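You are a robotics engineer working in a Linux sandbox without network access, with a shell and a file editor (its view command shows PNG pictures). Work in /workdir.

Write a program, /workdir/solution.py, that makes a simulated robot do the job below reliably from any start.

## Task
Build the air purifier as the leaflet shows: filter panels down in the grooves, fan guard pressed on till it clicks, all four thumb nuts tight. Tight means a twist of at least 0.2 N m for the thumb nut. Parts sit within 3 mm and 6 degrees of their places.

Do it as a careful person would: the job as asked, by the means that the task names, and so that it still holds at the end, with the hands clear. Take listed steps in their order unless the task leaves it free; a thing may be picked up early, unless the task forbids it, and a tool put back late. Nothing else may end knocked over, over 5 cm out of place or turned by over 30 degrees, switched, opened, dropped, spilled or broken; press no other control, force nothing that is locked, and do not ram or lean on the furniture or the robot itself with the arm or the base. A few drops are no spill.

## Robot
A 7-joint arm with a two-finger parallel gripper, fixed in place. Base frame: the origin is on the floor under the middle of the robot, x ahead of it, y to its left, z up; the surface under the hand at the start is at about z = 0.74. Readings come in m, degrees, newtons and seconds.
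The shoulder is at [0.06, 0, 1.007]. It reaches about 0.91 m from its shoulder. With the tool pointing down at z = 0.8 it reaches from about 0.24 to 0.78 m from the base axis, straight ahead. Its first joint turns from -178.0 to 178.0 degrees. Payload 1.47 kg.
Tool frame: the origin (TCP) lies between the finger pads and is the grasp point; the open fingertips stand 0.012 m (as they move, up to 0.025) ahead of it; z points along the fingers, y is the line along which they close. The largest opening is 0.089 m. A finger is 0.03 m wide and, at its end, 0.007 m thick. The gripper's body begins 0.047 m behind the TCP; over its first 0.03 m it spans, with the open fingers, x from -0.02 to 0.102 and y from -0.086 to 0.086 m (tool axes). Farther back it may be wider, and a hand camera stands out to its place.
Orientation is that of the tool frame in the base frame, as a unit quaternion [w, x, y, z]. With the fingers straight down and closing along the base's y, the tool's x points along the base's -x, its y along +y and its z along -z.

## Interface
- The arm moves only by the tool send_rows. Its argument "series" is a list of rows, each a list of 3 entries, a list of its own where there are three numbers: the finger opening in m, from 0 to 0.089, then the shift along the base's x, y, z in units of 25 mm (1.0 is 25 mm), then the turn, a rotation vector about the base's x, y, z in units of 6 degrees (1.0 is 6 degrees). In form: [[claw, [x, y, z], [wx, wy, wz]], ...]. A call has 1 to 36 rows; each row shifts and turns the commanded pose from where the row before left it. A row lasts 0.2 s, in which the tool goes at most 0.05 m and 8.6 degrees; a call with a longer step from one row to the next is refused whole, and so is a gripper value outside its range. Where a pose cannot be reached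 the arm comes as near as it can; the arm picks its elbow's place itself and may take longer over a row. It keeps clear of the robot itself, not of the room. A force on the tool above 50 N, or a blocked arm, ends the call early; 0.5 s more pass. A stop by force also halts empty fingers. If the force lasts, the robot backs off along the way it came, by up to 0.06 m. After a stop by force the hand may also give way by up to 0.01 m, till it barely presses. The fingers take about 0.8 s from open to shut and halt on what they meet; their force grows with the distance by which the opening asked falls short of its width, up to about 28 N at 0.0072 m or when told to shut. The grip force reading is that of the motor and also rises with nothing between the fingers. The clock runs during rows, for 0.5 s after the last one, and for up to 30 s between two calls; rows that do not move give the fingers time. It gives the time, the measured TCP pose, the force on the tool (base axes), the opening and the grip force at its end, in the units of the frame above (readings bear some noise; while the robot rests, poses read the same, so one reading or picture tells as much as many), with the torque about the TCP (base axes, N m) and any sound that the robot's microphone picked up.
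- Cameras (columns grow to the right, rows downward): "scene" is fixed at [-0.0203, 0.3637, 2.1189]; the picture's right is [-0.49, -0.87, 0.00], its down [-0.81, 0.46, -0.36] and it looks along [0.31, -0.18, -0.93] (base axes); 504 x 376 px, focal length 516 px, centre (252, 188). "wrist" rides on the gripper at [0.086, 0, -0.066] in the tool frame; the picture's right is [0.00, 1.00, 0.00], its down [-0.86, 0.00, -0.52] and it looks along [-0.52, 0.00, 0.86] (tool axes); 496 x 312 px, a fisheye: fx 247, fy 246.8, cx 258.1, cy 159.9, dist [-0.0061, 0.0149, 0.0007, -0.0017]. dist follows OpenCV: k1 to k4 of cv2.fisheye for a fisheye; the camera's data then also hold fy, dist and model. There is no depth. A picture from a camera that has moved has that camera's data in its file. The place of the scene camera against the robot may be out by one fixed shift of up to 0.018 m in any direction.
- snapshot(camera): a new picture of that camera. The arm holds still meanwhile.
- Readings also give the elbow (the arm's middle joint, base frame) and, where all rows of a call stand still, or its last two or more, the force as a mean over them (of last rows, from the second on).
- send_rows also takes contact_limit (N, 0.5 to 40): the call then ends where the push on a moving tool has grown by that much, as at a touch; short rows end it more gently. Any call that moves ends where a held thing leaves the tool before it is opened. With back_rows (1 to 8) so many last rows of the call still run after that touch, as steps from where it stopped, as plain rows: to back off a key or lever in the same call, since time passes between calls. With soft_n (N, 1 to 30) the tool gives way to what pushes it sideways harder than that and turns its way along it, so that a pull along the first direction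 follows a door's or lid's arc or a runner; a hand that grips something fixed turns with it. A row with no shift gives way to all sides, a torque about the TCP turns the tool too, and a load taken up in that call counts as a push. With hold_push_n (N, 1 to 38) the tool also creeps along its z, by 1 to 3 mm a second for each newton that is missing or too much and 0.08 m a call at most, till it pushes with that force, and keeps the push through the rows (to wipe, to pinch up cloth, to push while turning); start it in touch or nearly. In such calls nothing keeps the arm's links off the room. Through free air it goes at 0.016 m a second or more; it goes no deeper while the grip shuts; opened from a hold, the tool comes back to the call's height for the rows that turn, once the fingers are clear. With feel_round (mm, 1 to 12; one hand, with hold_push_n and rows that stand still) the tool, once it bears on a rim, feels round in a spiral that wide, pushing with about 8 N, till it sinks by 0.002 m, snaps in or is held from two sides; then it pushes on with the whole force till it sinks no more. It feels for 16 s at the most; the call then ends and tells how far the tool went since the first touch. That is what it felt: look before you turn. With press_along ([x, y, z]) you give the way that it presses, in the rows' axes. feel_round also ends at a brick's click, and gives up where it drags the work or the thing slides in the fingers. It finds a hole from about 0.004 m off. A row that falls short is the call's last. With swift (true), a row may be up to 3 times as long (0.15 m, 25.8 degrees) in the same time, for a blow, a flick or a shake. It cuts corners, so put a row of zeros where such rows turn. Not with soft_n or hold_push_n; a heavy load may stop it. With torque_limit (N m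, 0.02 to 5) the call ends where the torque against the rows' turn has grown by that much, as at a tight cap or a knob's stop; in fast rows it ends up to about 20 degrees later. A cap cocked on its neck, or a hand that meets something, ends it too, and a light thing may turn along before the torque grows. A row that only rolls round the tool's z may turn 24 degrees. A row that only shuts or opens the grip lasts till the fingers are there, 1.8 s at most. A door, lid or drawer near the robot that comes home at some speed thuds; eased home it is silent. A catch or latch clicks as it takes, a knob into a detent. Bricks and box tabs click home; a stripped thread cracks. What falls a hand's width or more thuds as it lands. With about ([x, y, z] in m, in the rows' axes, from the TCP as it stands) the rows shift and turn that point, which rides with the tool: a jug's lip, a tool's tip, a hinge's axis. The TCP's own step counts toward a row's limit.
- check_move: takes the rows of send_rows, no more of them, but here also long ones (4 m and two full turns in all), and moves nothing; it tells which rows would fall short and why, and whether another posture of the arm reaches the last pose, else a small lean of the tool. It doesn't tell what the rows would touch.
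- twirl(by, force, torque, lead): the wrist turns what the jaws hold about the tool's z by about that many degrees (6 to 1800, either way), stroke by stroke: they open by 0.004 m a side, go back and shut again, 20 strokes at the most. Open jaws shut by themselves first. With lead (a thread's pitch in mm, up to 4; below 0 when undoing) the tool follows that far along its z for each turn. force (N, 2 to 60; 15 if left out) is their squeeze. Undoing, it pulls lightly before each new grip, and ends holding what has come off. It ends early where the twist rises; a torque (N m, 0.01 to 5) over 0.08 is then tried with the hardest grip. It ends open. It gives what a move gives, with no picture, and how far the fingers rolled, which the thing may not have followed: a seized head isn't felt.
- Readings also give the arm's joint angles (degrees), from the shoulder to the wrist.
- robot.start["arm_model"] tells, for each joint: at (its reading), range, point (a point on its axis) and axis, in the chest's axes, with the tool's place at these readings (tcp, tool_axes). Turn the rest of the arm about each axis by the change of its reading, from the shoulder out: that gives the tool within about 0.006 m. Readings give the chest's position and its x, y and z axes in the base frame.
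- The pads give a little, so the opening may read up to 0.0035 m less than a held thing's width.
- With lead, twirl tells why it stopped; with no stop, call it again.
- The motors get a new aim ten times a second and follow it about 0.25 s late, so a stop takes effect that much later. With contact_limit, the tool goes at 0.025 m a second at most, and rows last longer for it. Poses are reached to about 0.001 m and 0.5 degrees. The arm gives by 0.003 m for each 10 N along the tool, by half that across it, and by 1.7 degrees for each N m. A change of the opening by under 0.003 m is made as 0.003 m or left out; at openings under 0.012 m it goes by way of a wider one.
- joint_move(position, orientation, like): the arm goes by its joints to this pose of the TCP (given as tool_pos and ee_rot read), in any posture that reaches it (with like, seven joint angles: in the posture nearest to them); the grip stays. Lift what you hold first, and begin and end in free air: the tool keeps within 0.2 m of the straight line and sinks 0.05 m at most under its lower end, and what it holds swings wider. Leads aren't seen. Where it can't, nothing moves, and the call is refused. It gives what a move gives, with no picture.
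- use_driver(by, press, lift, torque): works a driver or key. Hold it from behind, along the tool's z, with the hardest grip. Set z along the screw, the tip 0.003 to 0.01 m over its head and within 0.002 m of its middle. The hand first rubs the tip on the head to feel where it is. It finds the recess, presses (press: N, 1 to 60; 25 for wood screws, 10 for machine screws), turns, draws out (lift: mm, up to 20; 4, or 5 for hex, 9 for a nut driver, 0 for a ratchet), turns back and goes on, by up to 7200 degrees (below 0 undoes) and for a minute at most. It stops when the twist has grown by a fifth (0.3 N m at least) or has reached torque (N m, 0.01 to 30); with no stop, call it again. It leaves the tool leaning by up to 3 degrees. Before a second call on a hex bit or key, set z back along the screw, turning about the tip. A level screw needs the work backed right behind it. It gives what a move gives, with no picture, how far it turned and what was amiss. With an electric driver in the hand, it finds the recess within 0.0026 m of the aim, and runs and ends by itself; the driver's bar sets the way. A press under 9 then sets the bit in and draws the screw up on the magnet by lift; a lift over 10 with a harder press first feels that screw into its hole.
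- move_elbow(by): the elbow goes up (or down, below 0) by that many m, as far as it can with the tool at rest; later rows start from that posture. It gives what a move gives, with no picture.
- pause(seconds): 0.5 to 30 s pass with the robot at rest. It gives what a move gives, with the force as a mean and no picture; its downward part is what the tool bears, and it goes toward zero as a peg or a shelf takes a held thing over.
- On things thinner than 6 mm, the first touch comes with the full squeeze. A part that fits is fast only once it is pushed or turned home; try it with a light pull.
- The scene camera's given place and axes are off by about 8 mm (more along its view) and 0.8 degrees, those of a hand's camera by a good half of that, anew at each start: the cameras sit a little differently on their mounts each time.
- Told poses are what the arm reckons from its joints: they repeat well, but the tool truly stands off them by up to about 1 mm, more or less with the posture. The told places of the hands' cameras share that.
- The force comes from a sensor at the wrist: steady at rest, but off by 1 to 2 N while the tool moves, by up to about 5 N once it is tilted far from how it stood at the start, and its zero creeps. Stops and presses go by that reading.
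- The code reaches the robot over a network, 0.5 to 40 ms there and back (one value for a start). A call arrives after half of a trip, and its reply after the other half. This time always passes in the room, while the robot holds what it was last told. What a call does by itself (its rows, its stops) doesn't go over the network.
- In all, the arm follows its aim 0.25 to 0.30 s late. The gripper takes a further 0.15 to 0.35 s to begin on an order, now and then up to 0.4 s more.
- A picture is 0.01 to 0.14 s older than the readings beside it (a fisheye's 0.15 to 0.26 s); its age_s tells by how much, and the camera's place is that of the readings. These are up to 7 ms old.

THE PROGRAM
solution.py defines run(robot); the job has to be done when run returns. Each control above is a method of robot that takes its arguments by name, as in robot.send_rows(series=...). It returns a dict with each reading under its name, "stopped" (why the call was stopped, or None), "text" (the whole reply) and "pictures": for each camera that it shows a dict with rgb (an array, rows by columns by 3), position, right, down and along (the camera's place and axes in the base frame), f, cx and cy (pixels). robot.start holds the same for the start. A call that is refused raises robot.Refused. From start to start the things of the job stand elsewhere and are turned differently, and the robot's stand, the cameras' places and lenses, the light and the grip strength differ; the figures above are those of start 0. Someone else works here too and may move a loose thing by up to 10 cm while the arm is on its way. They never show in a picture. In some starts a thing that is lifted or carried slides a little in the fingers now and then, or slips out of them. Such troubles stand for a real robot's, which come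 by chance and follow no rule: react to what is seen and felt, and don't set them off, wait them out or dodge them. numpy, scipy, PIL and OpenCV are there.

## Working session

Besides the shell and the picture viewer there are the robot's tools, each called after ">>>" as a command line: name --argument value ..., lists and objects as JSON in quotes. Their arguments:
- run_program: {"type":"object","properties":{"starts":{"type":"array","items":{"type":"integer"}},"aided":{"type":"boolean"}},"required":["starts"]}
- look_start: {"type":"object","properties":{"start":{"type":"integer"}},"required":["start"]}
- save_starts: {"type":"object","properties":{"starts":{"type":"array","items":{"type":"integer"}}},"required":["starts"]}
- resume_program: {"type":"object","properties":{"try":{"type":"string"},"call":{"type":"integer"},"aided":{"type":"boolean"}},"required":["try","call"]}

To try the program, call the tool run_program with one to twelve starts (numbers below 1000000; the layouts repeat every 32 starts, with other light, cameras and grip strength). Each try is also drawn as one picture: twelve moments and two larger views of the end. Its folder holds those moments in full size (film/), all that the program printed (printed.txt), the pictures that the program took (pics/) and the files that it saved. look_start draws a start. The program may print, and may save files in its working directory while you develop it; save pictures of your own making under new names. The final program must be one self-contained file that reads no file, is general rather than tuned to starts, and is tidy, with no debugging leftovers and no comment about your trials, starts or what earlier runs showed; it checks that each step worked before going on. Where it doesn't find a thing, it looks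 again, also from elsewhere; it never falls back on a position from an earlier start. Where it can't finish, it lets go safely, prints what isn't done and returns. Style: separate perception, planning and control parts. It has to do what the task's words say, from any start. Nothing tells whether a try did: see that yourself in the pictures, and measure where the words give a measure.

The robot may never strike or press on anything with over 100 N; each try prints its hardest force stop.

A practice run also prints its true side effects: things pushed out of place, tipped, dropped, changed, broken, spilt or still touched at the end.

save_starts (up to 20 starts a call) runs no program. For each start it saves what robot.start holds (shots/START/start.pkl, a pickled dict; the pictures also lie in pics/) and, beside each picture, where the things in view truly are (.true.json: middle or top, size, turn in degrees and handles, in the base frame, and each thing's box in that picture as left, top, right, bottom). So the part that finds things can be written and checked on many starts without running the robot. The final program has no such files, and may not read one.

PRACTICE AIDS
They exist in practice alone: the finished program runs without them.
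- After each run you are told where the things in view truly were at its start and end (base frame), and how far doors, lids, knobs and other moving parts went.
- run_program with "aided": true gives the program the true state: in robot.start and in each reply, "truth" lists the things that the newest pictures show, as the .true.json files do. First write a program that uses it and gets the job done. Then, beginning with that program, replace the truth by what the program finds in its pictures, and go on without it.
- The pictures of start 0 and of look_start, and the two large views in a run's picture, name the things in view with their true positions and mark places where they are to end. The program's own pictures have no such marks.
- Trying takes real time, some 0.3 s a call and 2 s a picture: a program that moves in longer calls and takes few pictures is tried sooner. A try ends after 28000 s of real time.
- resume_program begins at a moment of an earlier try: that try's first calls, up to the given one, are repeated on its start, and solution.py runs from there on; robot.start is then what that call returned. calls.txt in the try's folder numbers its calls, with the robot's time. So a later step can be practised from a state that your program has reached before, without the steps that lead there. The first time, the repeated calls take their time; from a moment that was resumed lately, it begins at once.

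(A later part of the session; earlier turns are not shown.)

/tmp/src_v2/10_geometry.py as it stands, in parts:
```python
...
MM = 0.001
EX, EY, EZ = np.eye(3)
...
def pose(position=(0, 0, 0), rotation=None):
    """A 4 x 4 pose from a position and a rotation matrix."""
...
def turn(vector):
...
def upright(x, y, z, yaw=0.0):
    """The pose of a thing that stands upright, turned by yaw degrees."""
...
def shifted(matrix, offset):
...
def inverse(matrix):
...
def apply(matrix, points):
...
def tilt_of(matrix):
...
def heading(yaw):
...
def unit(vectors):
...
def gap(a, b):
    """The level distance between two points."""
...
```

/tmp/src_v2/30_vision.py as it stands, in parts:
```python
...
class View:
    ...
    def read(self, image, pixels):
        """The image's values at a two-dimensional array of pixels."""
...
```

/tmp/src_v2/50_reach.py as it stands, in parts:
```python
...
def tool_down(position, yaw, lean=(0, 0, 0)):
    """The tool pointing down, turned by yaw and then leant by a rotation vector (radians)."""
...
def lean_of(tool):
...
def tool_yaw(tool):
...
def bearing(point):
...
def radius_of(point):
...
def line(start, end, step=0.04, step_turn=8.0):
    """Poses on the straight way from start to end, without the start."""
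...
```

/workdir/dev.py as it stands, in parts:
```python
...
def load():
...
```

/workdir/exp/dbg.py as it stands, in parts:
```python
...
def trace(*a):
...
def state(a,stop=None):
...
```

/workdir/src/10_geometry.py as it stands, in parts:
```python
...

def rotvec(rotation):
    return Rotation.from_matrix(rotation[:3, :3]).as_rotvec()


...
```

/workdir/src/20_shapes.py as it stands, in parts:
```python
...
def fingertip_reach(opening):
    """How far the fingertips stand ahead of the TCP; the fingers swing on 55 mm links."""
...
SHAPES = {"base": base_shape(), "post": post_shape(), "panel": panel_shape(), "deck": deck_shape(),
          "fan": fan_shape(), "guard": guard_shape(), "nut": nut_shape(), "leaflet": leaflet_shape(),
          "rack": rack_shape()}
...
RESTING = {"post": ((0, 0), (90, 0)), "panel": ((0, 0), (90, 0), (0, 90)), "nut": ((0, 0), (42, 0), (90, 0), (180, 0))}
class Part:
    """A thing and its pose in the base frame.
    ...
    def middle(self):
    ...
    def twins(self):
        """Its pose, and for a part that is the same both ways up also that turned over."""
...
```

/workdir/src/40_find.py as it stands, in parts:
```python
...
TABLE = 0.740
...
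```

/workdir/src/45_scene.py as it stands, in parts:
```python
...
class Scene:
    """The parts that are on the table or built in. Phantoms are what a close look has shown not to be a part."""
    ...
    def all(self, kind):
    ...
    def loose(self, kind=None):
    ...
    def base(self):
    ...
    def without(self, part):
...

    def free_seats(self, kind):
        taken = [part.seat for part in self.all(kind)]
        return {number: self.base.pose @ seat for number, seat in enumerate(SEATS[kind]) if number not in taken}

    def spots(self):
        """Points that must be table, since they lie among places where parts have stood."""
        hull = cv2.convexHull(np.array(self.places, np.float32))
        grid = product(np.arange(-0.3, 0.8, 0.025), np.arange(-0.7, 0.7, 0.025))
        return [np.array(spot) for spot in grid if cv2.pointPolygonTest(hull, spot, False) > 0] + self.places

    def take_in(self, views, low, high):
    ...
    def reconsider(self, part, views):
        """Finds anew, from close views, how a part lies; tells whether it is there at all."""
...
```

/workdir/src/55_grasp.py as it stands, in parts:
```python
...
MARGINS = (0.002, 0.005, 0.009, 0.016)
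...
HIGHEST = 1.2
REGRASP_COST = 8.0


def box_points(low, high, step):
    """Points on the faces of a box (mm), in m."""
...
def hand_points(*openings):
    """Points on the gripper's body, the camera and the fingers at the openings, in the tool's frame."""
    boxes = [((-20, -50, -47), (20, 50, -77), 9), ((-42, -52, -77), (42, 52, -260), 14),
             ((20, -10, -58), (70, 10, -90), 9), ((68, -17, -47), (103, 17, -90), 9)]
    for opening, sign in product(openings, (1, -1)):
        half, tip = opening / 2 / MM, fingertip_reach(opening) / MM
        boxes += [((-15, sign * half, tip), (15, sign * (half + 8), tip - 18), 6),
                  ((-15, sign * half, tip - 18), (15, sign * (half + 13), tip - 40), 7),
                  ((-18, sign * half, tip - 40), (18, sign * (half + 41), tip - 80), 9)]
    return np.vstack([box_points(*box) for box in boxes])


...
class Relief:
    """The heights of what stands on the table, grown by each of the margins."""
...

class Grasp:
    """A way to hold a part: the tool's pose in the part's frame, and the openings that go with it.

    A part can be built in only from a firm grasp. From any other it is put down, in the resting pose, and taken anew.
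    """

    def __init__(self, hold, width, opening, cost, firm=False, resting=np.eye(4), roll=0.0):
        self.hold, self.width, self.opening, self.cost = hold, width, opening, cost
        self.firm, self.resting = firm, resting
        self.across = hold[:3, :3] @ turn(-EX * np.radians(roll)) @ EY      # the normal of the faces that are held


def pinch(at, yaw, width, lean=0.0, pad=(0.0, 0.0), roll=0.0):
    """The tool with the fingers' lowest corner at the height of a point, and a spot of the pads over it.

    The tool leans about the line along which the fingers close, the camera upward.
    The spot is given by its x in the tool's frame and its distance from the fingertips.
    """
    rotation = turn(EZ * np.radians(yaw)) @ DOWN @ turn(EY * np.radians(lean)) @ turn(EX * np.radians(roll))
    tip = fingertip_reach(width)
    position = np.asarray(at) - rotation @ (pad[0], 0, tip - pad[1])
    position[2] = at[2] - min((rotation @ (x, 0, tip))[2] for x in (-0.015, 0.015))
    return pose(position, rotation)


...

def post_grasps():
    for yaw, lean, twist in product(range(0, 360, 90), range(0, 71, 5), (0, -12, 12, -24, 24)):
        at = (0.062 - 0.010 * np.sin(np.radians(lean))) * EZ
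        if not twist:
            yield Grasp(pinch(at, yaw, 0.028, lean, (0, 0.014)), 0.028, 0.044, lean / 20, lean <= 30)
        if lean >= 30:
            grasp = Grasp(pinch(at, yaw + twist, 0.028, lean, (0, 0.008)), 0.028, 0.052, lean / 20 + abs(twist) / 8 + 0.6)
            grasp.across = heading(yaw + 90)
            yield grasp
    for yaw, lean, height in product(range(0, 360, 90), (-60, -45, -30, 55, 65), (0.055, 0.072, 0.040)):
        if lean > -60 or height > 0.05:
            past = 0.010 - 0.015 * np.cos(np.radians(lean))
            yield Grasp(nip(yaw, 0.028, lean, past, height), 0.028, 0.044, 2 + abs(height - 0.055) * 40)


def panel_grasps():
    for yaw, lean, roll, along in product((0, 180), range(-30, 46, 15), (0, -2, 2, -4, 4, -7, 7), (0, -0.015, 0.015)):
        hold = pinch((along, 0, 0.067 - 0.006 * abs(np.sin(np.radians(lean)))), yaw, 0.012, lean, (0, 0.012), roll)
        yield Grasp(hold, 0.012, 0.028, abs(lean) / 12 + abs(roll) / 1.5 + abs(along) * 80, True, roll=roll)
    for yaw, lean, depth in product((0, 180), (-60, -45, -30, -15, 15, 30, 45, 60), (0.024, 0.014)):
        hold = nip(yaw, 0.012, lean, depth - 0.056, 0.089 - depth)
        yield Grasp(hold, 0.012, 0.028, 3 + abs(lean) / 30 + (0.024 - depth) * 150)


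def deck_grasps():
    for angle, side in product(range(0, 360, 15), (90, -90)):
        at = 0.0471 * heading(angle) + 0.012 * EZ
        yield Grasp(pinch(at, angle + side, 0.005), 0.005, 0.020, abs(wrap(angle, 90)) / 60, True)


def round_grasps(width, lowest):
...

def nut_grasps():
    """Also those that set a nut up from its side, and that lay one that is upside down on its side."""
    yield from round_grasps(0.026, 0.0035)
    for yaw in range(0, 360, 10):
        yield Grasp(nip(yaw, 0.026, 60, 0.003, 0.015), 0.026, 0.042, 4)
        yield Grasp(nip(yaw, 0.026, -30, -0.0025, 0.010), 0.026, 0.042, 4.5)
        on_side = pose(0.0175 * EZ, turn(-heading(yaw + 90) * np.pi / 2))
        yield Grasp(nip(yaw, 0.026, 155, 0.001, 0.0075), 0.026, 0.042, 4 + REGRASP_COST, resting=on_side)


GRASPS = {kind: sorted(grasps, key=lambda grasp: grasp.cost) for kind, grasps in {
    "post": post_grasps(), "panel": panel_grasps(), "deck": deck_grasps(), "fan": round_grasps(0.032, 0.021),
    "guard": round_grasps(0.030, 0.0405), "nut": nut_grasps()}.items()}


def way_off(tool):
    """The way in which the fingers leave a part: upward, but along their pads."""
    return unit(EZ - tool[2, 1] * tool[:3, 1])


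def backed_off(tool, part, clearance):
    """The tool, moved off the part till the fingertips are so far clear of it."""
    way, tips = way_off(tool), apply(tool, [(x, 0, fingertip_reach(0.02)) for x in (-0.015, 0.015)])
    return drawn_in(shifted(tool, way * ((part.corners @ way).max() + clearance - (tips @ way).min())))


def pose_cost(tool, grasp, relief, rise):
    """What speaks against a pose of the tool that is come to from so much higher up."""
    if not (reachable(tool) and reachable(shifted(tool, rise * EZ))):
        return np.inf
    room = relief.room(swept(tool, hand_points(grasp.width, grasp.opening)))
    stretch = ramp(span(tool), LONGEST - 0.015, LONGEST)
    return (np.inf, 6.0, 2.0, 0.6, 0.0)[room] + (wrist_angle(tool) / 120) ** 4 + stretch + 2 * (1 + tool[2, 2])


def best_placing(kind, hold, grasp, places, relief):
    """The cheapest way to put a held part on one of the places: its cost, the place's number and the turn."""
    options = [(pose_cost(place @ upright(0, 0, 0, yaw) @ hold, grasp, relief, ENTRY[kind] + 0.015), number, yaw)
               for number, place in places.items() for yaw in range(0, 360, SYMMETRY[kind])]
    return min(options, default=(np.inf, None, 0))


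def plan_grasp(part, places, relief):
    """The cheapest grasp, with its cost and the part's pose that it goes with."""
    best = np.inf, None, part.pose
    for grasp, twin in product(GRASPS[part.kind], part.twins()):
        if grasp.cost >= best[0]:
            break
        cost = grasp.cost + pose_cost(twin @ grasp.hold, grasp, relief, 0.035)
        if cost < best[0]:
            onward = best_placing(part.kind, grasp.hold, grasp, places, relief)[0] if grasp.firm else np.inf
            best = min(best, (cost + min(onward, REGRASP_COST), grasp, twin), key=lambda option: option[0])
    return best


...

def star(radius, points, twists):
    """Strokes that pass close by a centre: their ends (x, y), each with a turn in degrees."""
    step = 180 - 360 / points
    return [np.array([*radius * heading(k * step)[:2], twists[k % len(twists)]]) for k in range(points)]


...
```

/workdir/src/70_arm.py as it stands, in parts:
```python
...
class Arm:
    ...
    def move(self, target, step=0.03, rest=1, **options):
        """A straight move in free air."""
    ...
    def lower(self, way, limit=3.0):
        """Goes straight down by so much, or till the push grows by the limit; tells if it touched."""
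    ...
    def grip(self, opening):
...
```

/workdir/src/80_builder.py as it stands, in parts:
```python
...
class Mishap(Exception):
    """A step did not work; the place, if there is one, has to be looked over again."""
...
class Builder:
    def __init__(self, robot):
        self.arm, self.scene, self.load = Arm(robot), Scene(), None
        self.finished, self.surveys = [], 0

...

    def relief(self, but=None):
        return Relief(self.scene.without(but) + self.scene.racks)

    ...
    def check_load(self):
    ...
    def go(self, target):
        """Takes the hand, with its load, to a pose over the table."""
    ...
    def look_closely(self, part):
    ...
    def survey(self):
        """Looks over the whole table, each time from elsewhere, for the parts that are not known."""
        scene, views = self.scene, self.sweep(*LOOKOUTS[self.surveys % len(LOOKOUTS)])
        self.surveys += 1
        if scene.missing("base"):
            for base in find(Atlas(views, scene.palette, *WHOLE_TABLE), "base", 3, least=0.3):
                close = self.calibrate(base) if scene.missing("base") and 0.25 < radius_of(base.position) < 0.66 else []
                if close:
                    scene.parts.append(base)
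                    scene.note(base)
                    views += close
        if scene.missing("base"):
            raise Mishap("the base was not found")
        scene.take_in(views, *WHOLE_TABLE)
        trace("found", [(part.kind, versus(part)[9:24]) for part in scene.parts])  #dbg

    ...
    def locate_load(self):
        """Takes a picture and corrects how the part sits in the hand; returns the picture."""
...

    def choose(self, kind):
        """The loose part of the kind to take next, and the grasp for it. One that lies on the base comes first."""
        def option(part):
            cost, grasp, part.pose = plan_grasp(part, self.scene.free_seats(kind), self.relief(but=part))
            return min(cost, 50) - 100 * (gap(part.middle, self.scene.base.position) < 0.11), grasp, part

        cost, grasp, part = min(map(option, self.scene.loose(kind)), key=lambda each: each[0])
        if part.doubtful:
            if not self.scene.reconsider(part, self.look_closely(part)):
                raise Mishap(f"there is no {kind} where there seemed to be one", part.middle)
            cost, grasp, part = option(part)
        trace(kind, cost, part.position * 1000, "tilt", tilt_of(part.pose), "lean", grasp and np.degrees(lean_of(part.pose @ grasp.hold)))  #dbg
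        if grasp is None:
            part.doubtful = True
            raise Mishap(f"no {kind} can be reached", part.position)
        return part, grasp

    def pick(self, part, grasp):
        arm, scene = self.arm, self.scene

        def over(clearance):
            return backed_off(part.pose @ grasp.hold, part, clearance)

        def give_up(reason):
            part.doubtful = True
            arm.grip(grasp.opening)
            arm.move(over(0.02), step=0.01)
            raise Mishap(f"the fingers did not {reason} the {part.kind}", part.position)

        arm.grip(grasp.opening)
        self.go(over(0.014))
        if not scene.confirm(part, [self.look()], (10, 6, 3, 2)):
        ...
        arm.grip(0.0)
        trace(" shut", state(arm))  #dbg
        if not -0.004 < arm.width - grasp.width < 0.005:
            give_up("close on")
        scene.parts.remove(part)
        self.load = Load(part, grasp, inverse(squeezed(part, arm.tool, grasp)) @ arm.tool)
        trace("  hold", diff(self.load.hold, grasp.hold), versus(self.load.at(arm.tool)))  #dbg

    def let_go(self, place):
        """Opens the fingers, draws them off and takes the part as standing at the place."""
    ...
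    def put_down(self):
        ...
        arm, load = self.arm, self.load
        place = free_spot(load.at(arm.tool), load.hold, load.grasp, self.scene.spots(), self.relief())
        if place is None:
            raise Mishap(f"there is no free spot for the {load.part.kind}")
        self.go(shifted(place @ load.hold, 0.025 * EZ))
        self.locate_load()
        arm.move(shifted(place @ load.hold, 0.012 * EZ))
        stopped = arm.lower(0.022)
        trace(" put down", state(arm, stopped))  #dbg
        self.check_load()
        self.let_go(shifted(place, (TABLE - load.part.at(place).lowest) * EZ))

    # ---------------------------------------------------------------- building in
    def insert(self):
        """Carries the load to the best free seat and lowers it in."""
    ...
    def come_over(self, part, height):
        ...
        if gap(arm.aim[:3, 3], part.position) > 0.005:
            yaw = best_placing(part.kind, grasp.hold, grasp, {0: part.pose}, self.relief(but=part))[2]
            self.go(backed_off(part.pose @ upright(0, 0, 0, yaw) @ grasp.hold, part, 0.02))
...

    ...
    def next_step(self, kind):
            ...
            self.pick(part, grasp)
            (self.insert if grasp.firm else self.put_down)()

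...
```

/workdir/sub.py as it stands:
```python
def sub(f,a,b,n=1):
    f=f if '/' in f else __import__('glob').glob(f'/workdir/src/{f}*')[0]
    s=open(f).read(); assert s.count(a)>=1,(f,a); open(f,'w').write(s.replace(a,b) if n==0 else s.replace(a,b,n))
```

View /workdir/o.png

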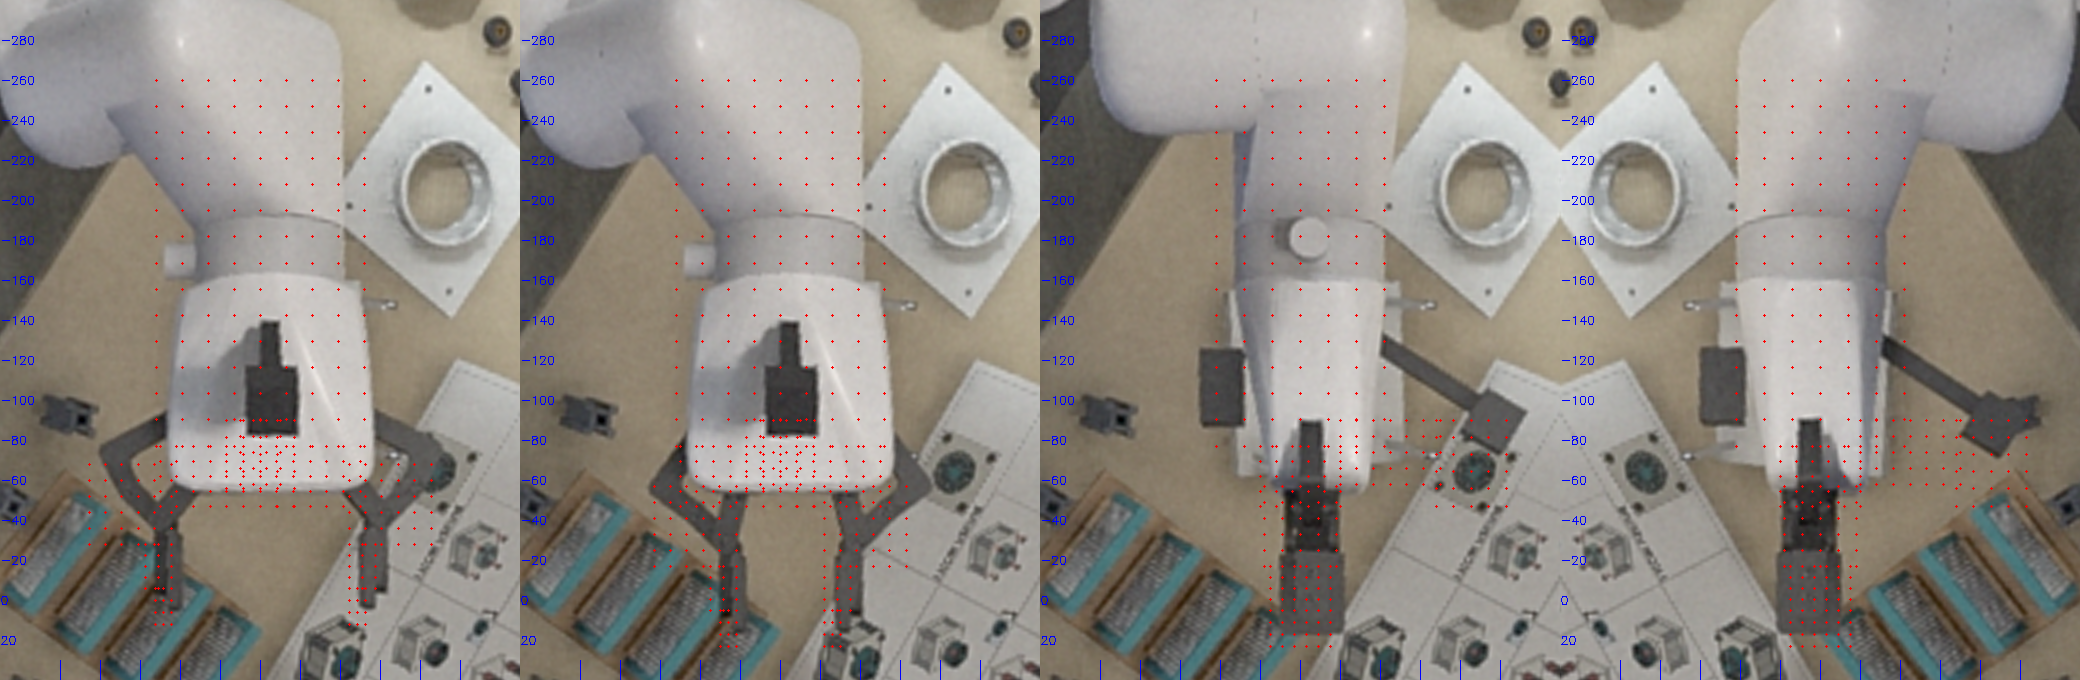

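```bash
cd /workdir && python - <<'E'
from sub import sub
s=open('src/55_grasp.py').read()
a=s.index('    boxes = [((-20, -50, -47)'); b=s.index('    return np.vstack([box_points(*box) for box in boxes])')
s=s[:a]+'''    boxes = [((-24, -53, -47), (24, 53, -80), 9), ((-38, -53, -80), (38, 53, -150), 11), ((-42, -53, -150), (42, 53, -260), 18),
             ((-57, -24, -78), (-38, 24, -120), 10), ((38, -7, -82), (80, 7, -127), 10), ((80, -15, -58), (122, 15, -100), 10)]
    for opening, sign in product(openings, (1, -1)):
        half, tip = opening / 2 / MM, fingertip_reach(opening) / MM
        boxes += [((-x, sign * half, tip - front), (x, sign * (half + y), tip - back), step) for x, y, front, back, step in
                  ((15, 8, 0, 10, 6), (15.5, 13, 10, 45, 8), (15, 30, 45, 58, 10), (10, 48, 58, 85, 10))]
'''+s[b:]
a=s.index('class Grasp:'); b=s.index('def pinch(')
s=s[:a]+'''class Grasp:
    """A way to hold a part: the tool's pose in the part's frame, and the openings that go with it.

    A part can be built in only from a firm grasp; from any other it is put down and taken anew. Closing, the fingers
    turn the part about the spot till its faces, whose normal is across, lie flat on them.
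    """

    def __init__(self, hold, width, opening, cost, firm=False, across=None, spot=None):
        self.hold, self.width, self.opening, self.cost, self.firm = hold, width, opening, cost, firm
        self.across = hold[:3, 1] if across is None else across * np.sign(across @ hold[:3, 1])
        self.spot = apply(hold, (fingertip_reach(width) - 0.01) * EZ) if spot is None else spot
        self.misfit = np.arccos(min(self.across @ hold[:3, 1], 1))

    def squeezed(self, hold):
        """What becomes of the tool's pose in the part's frame when the fingers close."""
        spot = self.spot + hold[:3, 1] * ((hold[:3, 3] - self.spot) @ hold[:3, 1])
        return pose(self.spot, turning(hold[:3, 1], self.across)) @ pose(-spot) @ hold


'''+s[b:]
a=s.index('def post_grasps():'); b=s.index('def deck_grasps():')
s=s[:a]+'''def post_grasps():
    for yaw, lean, twist in product(range(0, 360, 90), range(0, 71, 5), (0, -12, 12, -24, 24)):
        at = (0.062 - 0.010 * np.sin(np.radians(lean))) * EZ
        if not twist:
            yield Grasp(pinch(at, yaw, 0.028, lean, (0, 0.014)), 0.028, 0.044, lean / 20, lean <= 30)
        if lean >= 30:
            hold = pinch(at, yaw + twist, 0.028, lean, (0, 0.008))
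            yield Grasp(hold, 0.028, 0.052, lean / 20 + abs(twist) / 8 + 0.6, across=heading(yaw + 90))


def panel_grasps():
    """The firm ones are at the middle of the upper edge, the others anywhere round the frame."""
    for yaw, lean, roll, along in product((0, 180), range(-30, 46, 15), (0, -2, 2, -4, 4, -7, 7), (0, -0.015, 0.015)):
        hold = pinch((along, 0, 0.067 - 0.006 * abs(np.sin(np.radians(lean)))), yaw, 0.012, lean, (0, 0.012), roll)
        yield Grasp(hold, 0.012, 0.028, abs(lean) / 12 + abs(roll) / 1.5 + abs(along) * 80, True, EY)
    outline = np.array(list(product((-0.056, 0.056), [0.0], (0.0, 0.089))))
    for yaw, lean, roll in product((0, 180), range(-90, 90, 15), (0, -10, 10, -22, 22)):
        rotation = tool_down((0, 0, 0), yaw)[:3, :3] @ turn(EY * np.radians(lean)) @ turn(EX * np.radians(roll))
        for x, z in (*product(np.linspace(-0.044, 0.044, 5), [0.077]), *product((-0.044, 0.044), (0.056, 0.034, 0.012))):
            spot, bite = np.array([x, 0, z]), 0.008 - abs(roll) * 0.0002
            if ((spot - outline) @ rotation[:, 2]).max() < 0.045:
                hold = pose(spot - (fingertip_reach(0.012) - bite) * rotation[:, 2], rotation)
                yield Grasp(hold, 0.012, 0.030 + abs(roll) * 0.0007, 3 + abs(lean) / 40 + abs(roll) / 5, False, EY, spot)


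'''+s[b:]
a=s.index('def nut_grasps():'); b=s.index('def way_off(')
s=s[:a]+'''GRASPS = {kind: sorted(grasps, key=lambda grasp: grasp.cost) for kind, grasps in {
    "post": post_grasps(), "panel": panel_grasps(), "deck": deck_grasps(), "fan": round_grasps(0.032, 0.021),
    "guard": round_grasps(0.030, 0.0405), "nut": round_grasps(0.026, 0.0035)}.items()}
# The spots on its axis at which a fallen part may be taken, and how far under them the fingers reach.
HANDLES = {"post": (np.linspace(0.005, 0.085, 7), (0.010, 0.004)), "nut": ([0.0103], (0.0095, 0.0068, 0.003))}


def loose_grasps(part):
    """Grasps for a post or a nut that lies anyhow, with fingers that close along a level line."""
    into = inverse(part.pose)
    for yaw, lean in product(range(0, 360, 10), (-35, -25, -12, 0, 15, 30, 45, 55, 65)) if part.kind in HANDLES else ():
        closing = into[:3, :3] @ heading(yaw + 90)
        faces = {0.028: EX, 0.0281: EY} if part.kind == "post" else {0.026: unit(closing * (1, 1, 0)), 0.016: EZ}
        width, across = max(faces.items(), key=lambda face: abs(face[1] @ closing))
        misfit = np.arccos(min(abs(across @ closing), 1))
        if misfit > 0.8 or (part.kind == "post" and abs(closing[2]) > 0.55):
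            continue
        for along, depth, aside in product(*HANDLES[part.kind], (-0.010, -0.005, 0.0, 0.005, 0.010)[::1 + (part.kind == "post")]):
            inset = (depth - (0.015 * abs(np.sin(np.radians(lean))) + aside * np.sin(np.radians(lean)))) / np.cos(np.radians(lean))
            if inset > 0.001:
                tool = pinch(apply(part.pose, along * EZ) - depth * EZ, yaw, width, lean, (aside, inset))
                cost = 2 + 8 * misfit + abs(lean) / 40 + 60 * abs(aside) + 400 * max(0.006 - inset, 0)
                yield Grasp(into @ tool, width, width + 0.014 + 0.025 * misfit, cost, False, across, along * EZ)


def resting(kind, hold, opening):
    """How a held part is best put on the table: what remains to be done then, and its pose over the table's top."""
    shape, points = SHAPES[kind], apply(hold, hand_points(opening))
    ups = [(0, EZ)] + [(0, -EZ)] * (kind in ("post", "panel"))
    if kind in RESTING:
        ups += [(TIP_COST, unit(-hold[:3, 2] * (1, 1, 0))), (2 * TIP_COST, -EZ)]
    for cost, up in ups:
        foot = (shape.hull @ up).min()
        if -hold[:3, 2] @ up > np.cos(np.radians(68)) and (points @ up).min() > foot - 0.003:
            rotation = turning(up, EZ)
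            return cost, pose(-foot * EZ - rotation @ shape.middle * (1, 1, 0), rotation)
    return np.inf, None


'''+s[b:]
a=s.index('def plan_grasp('); b=s.index('def star(')
s=s[:a]+'''def plan_grasp(part, places, relief, failed=()):
    """The cheapest grasp, with its cost and the part's pose that it goes with. Tool poses that failed are avoided."""
    best, options = (np.inf, None, part.pose), list(product(GRASPS[part.kind], part.twins()))
    if part.doubtful:
        options += [(grasp, part.pose) for grasp in loose_grasps(part)]
    for grasp, twin in sorted(options, key=lambda option: option[0].cost):
        if grasp.cost >= best[0]:
            break
        tool, onward = twin @ grasp.hold, np.inf
        cost = grasp.cost + pose_cost(tool, grasp, relief, 0.035)
        if cost < best[0]:
            cost += FAILED_COST * sum(np.abs((tool - other) * (0.03, 0.03, 0.03, 1)).max() < 0.012 for other in failed)
            if grasp.firm:
                onward = best_placing(part.kind, grasp.hold, grasp, places, relief)[0]
            if onward > REGRASP_COST and cost + REGRASP_COST < best[0]:
                onward = REGRASP_COST + resting(part.kind, grasp.squeezed(grasp.hold), grasp.opening)[0]
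            best = min(best, (cost + onward, grasp, twin), key=lambda option: option[0])
    return best


def free_spot(part, hold, grasp, spots, places, relief):
    """A pose on the table to put a held part down in, from which it can well be taken again."""
    rest = resting(part.kind, hold, grasp.opening)[1]
    if rest is None:
        return None
    low, high = part.shape.extent
    around = apply(rest, box_points(low / MM - 12, high / MM + 12, 12)) * (1, 1, 0) + 0.005 * EZ
    funnel = np.array([radius * heading(angle) + 0.6 * radius * EZ for radius in (0.04, 0.07, 0.1) for angle in range(0, 360, 8)])
    turned = tool_yaw(part.pose @ hold) - tool_yaw(rest @ hold) - bearing(part.position)
    options = []
    for spot, yaw in product([spot for spot in spots if 0.3 < radius_of(spot) < 0.68], range(-180, 180, 30)):
        frame = upright(*spot, TABLE, turned + bearing(spot) + yaw)
        room = relief.room(apply(frame, around))
        if room:
            cost = pose_cost(frame @ rest @ hold, grasp, relief, 0.035) + 1.5 * (len(MARGINS) - room)
            cost += 4 * gap(spot, part.position) + abs(yaw) / 150 + 40 * max(radius_of(spot) - 0.6, 0)
            options.append((cost + 2 * (relief.room(apply(frame, funnel)) == 0), frame @ rest))
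    best, tried = (np.inf, None), []
    for cost, place in sorted(options, key=lambda option: option[0]):
        if len(tried) < 6 and cost < best[0] - 2 and not any(np.abs(place - other).max() < 0.05 for other in tried):
            tried.append(place)
            again = part.at(place)
            again.doubtful = tilt_of(place) % 180 > 1 or (part.kind == "nut" and tilt_of(place) > 1)
            best = min(best, (cost + min(plan_grasp(again, places, relief)[0], 100), place), key=lambda option: option[0])
    return best[1]


'''+s[b:]
s=s.replace('REGRASP_COST = 8.0\n','REGRASP_COST, TIP_COST, FAILED_COST = 8.0, 20.0, 12.0\n')
open('src/55_grasp.py','w').write(s)
sub('10','''def rotvec(''','''def turning(start, end):
    """The least rotation that takes one direction to another."""
    axis = np.cross(start, end)
    return turn((unit(axis) if axis.any() else EX) * np.arctan2(np.linalg.norm(axis), start @ end))


def rotvec(''')
sub('80','''self.finished, self.surveys = [], 0''','''self.finished, self.failed, self.surveys = [], [], 0''')
sub('80','''    def relief(self, but=None):
        return Relief(self.scene.without(but) + self.scene.racks)''','''    def relief(self, but=()):
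        return Relief([part for part in self.scene.parts if part not in but] + self.scene.racks)''')
sub('80','self.relief(but=part))[2]','self.relief(but=[part]))[2]')
sub('80','"base", 3, least=0.3)','"base", 3, least=0.1)')
s=open('src/80_builder.py').read()
a=s.index('    def choose(self, kind):'); b=s.index('    def pick(self')
s=s[:a]+'''    def plan(self, part, but=()):
        """The cost of taking a part, and the grasp for it, if some other parts were not there."""
        cost, grasp, part.pose = plan_grasp(part, self.scene.free_seats(part.kind), self.relief([part, *but]), self.failed)
        return cost, grasp

    def choose(self, kind):
        """The loose part to take next, and the grasp for it: one of the kind, or one that is in the way of that."""
        scene = self.scene
        part = min(scene.loose(kind), key=lambda each: min(self.plan(each)[0], 99) - 100 * scene.on_base(each))
        if part.doubtful and not scene.reconsider(part, self.look_closely(part)):
            raise Mishap(f"there is no {kind} where there seemed to be one", part.middle)
        cost, grasp = self.plan(part)
        trace(kind, cost, part.position * 1000, "tilt", tilt_of(part.pose), "lean", grasp and np.degrees(lean_of(part.pose @ grasp.hold)))  #dbg
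        if grasp:
            return part, grasp
        near = sorted((each for each in scene.loose() if each is not part), key=lambda each: gap(each.middle, part.middle))
        for count, other in enumerate(near[:4] if part.doubtful else ()):
            if self.plan(part, near[:count + 1])[1] and self.plan(other)[1]:
                trace("in the way", other.kind, other.position * 1000)  #dbg
                return other, self.plan(other)[1]
        part.doubtful = True
        raise Mishap(f"no {kind} can be reached", part.position)

'''+s[b:]
open('src/80_builder.py','w').write(s)
sub('80','''            part.doubtful = True
            arm.grip(grasp.opening)
''','''            part.doubtful = True
            self.failed.append(part.pose @ grasp.hold)
            arm.grip(grasp.opening)
''')
sub('80','if not -0.004 < arm.width - grasp.width < 0.005:','if not -0.004 < arm.width - grasp.width < 0.005 + 0.025 * grasp.misfit:')
sub('80','inverse(squeezed(part, arm.tool, grasp)) @ arm.tool)','grasp.squeezed(inverse(part.pose) @ arm.tool))')
sub('80','''        place = free_spot(load.at(arm.tool), load.hold, load.grasp, self.scene.spots(), self.relief())
''','''        seats = self.scene.free_seats(load.part.kind)
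        place = free_spot(load.at(arm.tool), load.hold, load.grasp, self.scene.spots(), seats, self.relief())
''')
sub('80','''        self.go(shifted(place @ load.hold, 0.025 * EZ))
        self.locate_load()
        arm.move(shifted(place @ load.hold, 0.012 * EZ))
        stopped = arm.lower(0.022)
        trace(" put down", state(arm, stopped))  #dbg
        self.check_load()
        self.let_go(shifted(place, (TABLE - load.part.at(place).lowest) * EZ))
''','''        self.go(shifted(place @ load.hold, 0.025 * EZ))
        self.locate_load()
        arm.move(shifted(place @ load.hold, 0.022 * EZ))
        stopped = arm.lower(0.032)
        trace(" put down", state(arm, stopped))  #dbg
        self.check_load()
        self.let_go(place)
''')
sub('80','(self.insert if grasp.firm else self.put_down)()','(self.insert if grasp.firm and part.kind == kind else self.put_down)()')
sub('45','''        return [np.array(spot) for spot in grid if cv2.pointPolygonTest(hull, spot, False) > 0] + self.places
''','''        spots = [np.array(spot) for spot in grid if cv2.pointPolygonTest(hull, spot, False) > 0] + self.places
        return [spot for spot in spots if all(gap(spot, part.middle) > 0.15 for part in self.loose() if part.doubtful)]
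''')
sub('45','''        """Points that must be table, since they lie among places where parts have stood."""''','''        """Points that must be table, since they lie among places where parts have stood, away from fallen parts."""''')
sub('45','''    def free_seats(self, kind):''','''    def on_base(self, part):
        return gap(part.middle, self.base.position) < 0.11

    def free_seats(self, kind):''')
E
cat > t9.py <<'E'
import dev,numpy as np,pickle,sys,time,io
t0=time.time(); S=dev.load(); print('load %.1f'%(time.time()-t0),{k:len(v) for k,v in S.GRASPS.items()},len(S.hand_points(0.028,0.044)))
def builder(run,idx=-1,call=None):
    C=pickle.load(open(f'runs/{run}/ck.pkl','rb')); c=C[idx] if call is None else [c for c in C if c['call']==call][-1]; b=S.Builder.__new__(S.Builder); b.scene=S.Scene(); b.failed=[]; b.finished=[]
    for k,p,seat,fin,*d in c['parts']:
        q=S.Part(k,p); q.seat=seat; q.doubtful=bool(d and d[0]); b.scene.parts.append(q)
    b.scene.racks=[S.Part('rack',p) for p in c['racks']]; b.scene.places=list(c['places']); return b
def chain(b,p,n=4):
    for i in range(n):
        t=time.time(); cost,g=b.plan(p); t1=time.time()-t
        if not g:
            near=sorted((e for e in b.scene.loose() if e is not p),key=lambda e:S.gap(e.middle,p.middle))
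            print('   none %.1fs; blockers'%t1,[(near[k].kind,round(b.plan(p,near[:k+1])[0],1)) for k in range(min(4,len(near)))]); return
        T=p.pose@g.hold; print('   cost %.1f g%.1f firm %s lean %.0f cam %s misfit %.0f spot %s tilt %.0f  %.1fs'%(cost,g.cost,g.firm,S.tilt_of(-T),'up' if T[2,0]>0 else 'dn',np.degrees(g.misfit),np.round(g.spot*1000),S.tilt_of(p.pose),t1),end='')
        if g.firm and cost<16: print(); return
        b.scene.parts.remove(p); h=g.squeezed(g.hold); t=time.time(); pl=S.free_spot(p.at(T@S.inverse(h)),h,g,b.scene.spots(),b.scene.free_seats(p.kind),b.relief()); b.scene.parts.append(p)
        if pl is None: print(' no spot'); return
        p.pose=pl; print(' -> put',np.round(p.middle*1000),'tilt %.0f lean %.0f %.1fs'%(S.tilt_of(pl),S.tilt_of(-(pl@h)),time.time()-t))
if __name__=='__main__':
    for run in sys.argv[1:]:
        b=builder(run)
        for p in [p for p in b.scene.loose() if p.doubtful]:
            print(run,p.kind,np.round(p.middle*1000)); chain(b,p)
E
python t9.py 019_start14 019_start15 019_start35 019_start41 019_start33
```

```text
load 0.4 {'post': 240, 'panel': 828, 'deck': 48, 'fan': 312, 'guard': 312, 'nut': 312} 2126
019_start14 panel [433. 461. 794.]
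   cost 0.0 g0.0 firm True lean 0 cam up misfit 0 spot [ 0.  0. 77.] tilt 0  0.0s
019_start14 post [484. 554. 761.]
   cost 33.6 g4.9 firm False lean 15 cam up misfit 5 spot [0. 0. 5.] tilt 83  0.5s -> put [625. 150. 754.] tilt 90 lean 22 4.5s
   cost 11.7 g3.5 firm False lean 25 cam dn misfit 2 spot [ 0.  0. 58.] tilt 90  0.6s -> put [650.  75. 785.] tilt 180 lean 65 0.9s
   cost 0.6 g0.0 firm True lean 0 cam up misfit 0 spot [ 0.  0. 72.] tilt 0  0.4s
019_start15 post [547. 274. 754.]
   cost 14.2 g5.4 firm False lean 25 cam dn misfit 16 spot [ 0.  0. 58.] tilt 90  0.6s -> put [550. 350. 785.] tilt 180 lean 65 0.5s
   cost 0.6 g0.0 firm True lean 0 cam dn misfit 0 spot [ 0.  0. 72.] tilt 0  0.4s
019_start15 post [394. 167. 785.]
   cost 13.2 g4.6 firm False lean 0 cam dn misfit 14 spot [ 0.  0. 72.] tilt 0  2.2s -> put [550. 150. 785.] tilt 0 lean 0 0.6s
   cost 0.6 g0.0 firm True lean 0 cam dn misfit 0 spot [ 0.  0. 72.] tilt 0  0.4s
019_start35 panel [553. 269. 794.]
   cost 0.6 g0.0 firm True lean 0 cam up misfit 0 spot [ 0.  0. 77.] tilt 0  0.0s
019_start35 post [501. 197. 768.]
   cost 20.6 g6.5 firm False lean 12 cam dn misfit 30 spot [ 0.  0. 72.] tilt 103  1.0s -> put [ 500. -300.  785.] tilt 180 lean 65 0.4s
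   cost 0.6 g0.0 firm True lean 0 cam dn misfit 0 spot [ 0.  0. 72.] tilt 0  0.4s
019_start35 panel [465. 278. 794.]
   cost 0.6 g0.0 firm True lean 0 cam up misfit 0 spot [ 0.  0. 77.] tilt 0  0.0s
019_start41 post [553.  94. 779.]
   cost 15.5 g5.1 firm False lean 25 cam dn misfit 12 spot [ 0.  0. 72.] tilt 90  1.1s -> put [600. -75. 785.] tilt 180 lean 65 0.6s
   cost 0.6 g0.0 firm True lean 0 cam dn misfit 0 spot [ 0.  0. 72.] tilt 0  0.4s
019_start33 nut [575. -49. 748.]
   cost 10.9 g2.0 firm False lean 30 cam up misfit 0 spot [ 2. -2. 20.] tilt 0  0.8s -> put [ 600. -100.  748.] tilt 0 lean 30 1.8s
   cost 6.0 g0.0 firm True lean 0 cam dn misfit 0 spot [ 0.  0. 14.] tilt 0  0.8s
```

```bash
cd /workdir && python - <<'E'
from sub import sub
s=open('src/55_grasp.py').read()
a=s.index('# The spots on its axis'); b=s.index('def way_off(')
s=s[:a]+'''# For taking a fallen part: spots on its axis, how far under them the fingers reach, and their x on the pads.
HANDLES = {"post": (np.linspace(0.005, 0.085, 7), (0.010, 0.004), (-0.010, 0.0, 0.010)),
           "nut": ([0.0103], (0.0095, 0.0068, 0.003), np.linspace(-0.012, 0.012, 7))}


def loose_grasps(part):
    """Grasps for a post or a nut that lies anyhow, with fingers that close along a level line."""
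    into = inverse(part.pose)
    for yaw, lean in product(range(0, 360, 10), (-35, -25, -12, 0, 15, 30, 45, 55, 65)):
        closing, sine = into[:3, :3] @ heading(yaw + 90), np.sin(np.radians(lean))
        faces = [(0.028, EX), (0.028, EY)] if part.kind == "post" else [(0.026, unit(closing * (1, 1, 0))), (0.016, EZ)]
        width, across = max(faces, key=lambda face: abs(face[1] @ closing))
        misfit = np.arccos(min(abs(across @ closing), 1))
        if misfit > 0.8 or (part.kind == "post" and abs(closing[2]) > 0.55):
            continue
        for along, depth, aside in product(*HANDLES[part.kind]):
            inset = (depth - 0.015 * abs(sine) - aside * sine) / np.cos(np.radians(lean))
            if inset > 0.001:
                tool = pinch(apply(part.pose, along * EZ) - depth * EZ, yaw, width, lean, (aside, inset))
                cost = 2 + 8 * misfit + abs(lean) / 40 + 60 * abs(aside) + 400 * max(0.006 - inset, 0)
                yield Grasp(into @ tool, width, width + 0.014 + 0.025 * misfit, cost, False, across, along * EZ)


def resting(kind, hold, opening):
    """How a held part is best put down: the cost of what remains to be done then, and its pose over the table's top.

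    A nut may be let go from a little higher up, where the fingers would meet the table.
    """
    shape, points = SHAPES[kind], apply(hold, hand_points(opening))
    ups = [(0, EZ)] + [(0, -EZ)] * (kind in ("post", "panel"))
    if kind in RESTING:
        ups += [(TIP_COST, unit(-hold[:3, 2] * (1, 1, 0))), (2 * TIP_COST, -EZ)]
    for cost, up in ups:
        foot = (shape.hull @ up).min()
        drop = max(foot + 0.002 - (points @ up).min(), 0)
        if -hold[:3, 2] @ up > np.cos(np.radians(68)) and drop <= 0.005 * (kind == "nut"):
            rotation = turning(up, EZ)
            return cost + 1000 * drop, pose((drop - foot) * EZ - rotation @ shape.middle * (1, 1, 0), rotation)
    return np.inf, None


'''+s[b:]
s=s.replace('    if part.doubtful:\n        options','    if part.doubtful and part.kind in HANDLES:\n        options')
open('src/55_grasp.py','w').write(s)
sub('55','''            again = part.at(place)
''','''            again = part.at(shifted(place, (TABLE - part.at(place).lowest) * EZ))
''')
sub('80','''        self.let_go(place)
''','''        self.let_go(shifted(place, (TABLE - load.part.at(place).lowest) * EZ))
''')
sub('/workdir/t9.py','p.pose=pl;','p.pose=S.shifted(pl,(S.TABLE-p.at(pl).lowest)*S.EZ);')
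E
cat > tmp/a3.py <<'E'
import sys; sys.path.insert(0,'/workdir')
from t9 import *
for tilt,xy,z in ((42,(.55,-.2),0),(90,(.55,-.2),0),(180,(.55,-.2),0),(42,(.507+.0,.08+.069),.123),(180,(.507+.069,.08),.123),(90,(.507,.08-.1),0),(0,(.507,.08-.1),0),(0,(.507+.03,.08),.163),(42,(.78,-.2),0)):
    b=builder('019_start33'); p=b.scene.loose('nut')[0]; p.pose=S.pose((*xy,0),S.turn(S.EZ*0.7)@S.turn(S.EX*np.radians(tilt))); p.pose=S.shifted(p.pose,np.r_[(np.array(xy)-p.middle[:2]),S.TABLE+z-p.lowest]); print(tilt,xy,z); chain(b,p)
E
python tmp/a3.py
```

```text
load 0.3 {'post': 240, 'panel': 828, 'deck': 48, 'fan': 312, 'guard': 312, 'nut': 312} 2126
42 (0.55, -0.2) 0
   cost 9.5 g1.3 firm False lean 22 cam dn misfit 0 spot [-0. -3. 18.] tilt 42  1.0s -> put [ 550. -200.  748.] tilt 0 lean 20 1.9s
   cost 6.0 g0.0 firm True lean 0 cam dn misfit 0 spot [ 0.  0. 14.] tilt 0  1.1s
90 (0.55, -0.2) 0
   cost 14.8 g4.6 firm False lean 25 cam dn misfit 0 spot [ 0.  0. 10.] tilt 90  1.2s -> put [ 550. -200.  748.] tilt 0 lean 65 1.8s
   cost 6.0 g0.0 firm True lean 0 cam dn misfit 0 spot [ 0.  0. 14.] tilt 0  1.1s
180 (0.55, -0.2) 0
   cost 51.2 g3.2 firm False lean 0 cam up misfit 0 spot [ 0.  0. 10.] tilt 180  1.1s -> put [ 550. -200.  748.] tilt 180 lean 0 7.3s
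   cost 51.2 g3.2 firm False lean 0 cam dn misfit 0 spot [ 0.  0. 10.] tilt 180  1.1s -> put [ 550. -200.  748.] tilt 180 lean 0 7.2s
   cost 51.2 g3.2 firm False lean 0 cam dn misfit 0 spot [ 0.  0. 10.] tilt 180  1.0s -> put [ 550. -200.  748.] tilt 180 lean 0 7.1s
   cost 51.2 g3.2 firm False lean 0 cam dn misfit 0 spot [ 0.  0. 10.] tilt 180  1.0s -> put [ 550. -200.  748.] tilt 180 lean 0 7.1s
42 (0.507, 0.14900000000000002) 0.123
   cost 19.0 g8.1 firm False lean 15 cam up misfit 26 spot [ 0.  0. 10.] tilt 42  1.1s no spot
180 (0.5760000000000001, 0.08) 0.123
   cost 57.4 g3.4 firm False lean 0 cam dn misfit 0 spot [ 0.  0. 10.] tilt 180  1.0s -> put [ 575. -100.  748.] tilt 180 lean 0 7.0s
   cost 51.2 g3.2 firm False lean 0 cam dn misfit 0 spot [ 0.  0. 10.] tilt 180  1.0s -> put [ 575. -100.  748.] tilt 180 lean 0 6.8s
   cost 51.2 g3.2 firm False lean 0 cam up misfit 0 spot [ 0.  0. 10.] tilt 180  1.0s -> put [ 575. -100.  748.] tilt 180 lean 0 7.2s
   cost 51.2 g3.2 firm False lean 0 cam dn misfit 0 spot [ 0.  0. 10.] tilt 180  1.0s -> put [ 575. -100.  748.] tilt 180 lean 0 6.9s
90 (0.507, -0.020000000000000004) 0
   cost 24.4 g8.8 firm False lean 25 cam dn misfit 30 spot [ 0.  0. 10.] tilt 90  1.0s no spot
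0 (0.507, -0.020000000000000004) 0
   none 1.0s; blockers []
0 (0.537, 0.08) 0.163
   cost 12.0 g0.0 firm True lean 0 cam dn misfit 0 spot [ 0.  0. 14.] tilt 0  1.0s
42 (0.78, -0.2) 0
   cost 14.1 g3.3 firm False lean 13 cam up misfit 0 spot [ 1. -2. 21.] tilt 42  0.4s -> put [ 600. -200.  748.] tilt 0 lean 50 1.7s
   cost 6.0 g0.0 firm True lean 0 cam dn misfit 0 spot [ 0.  0. 14.] tilt 0  1.0s
```

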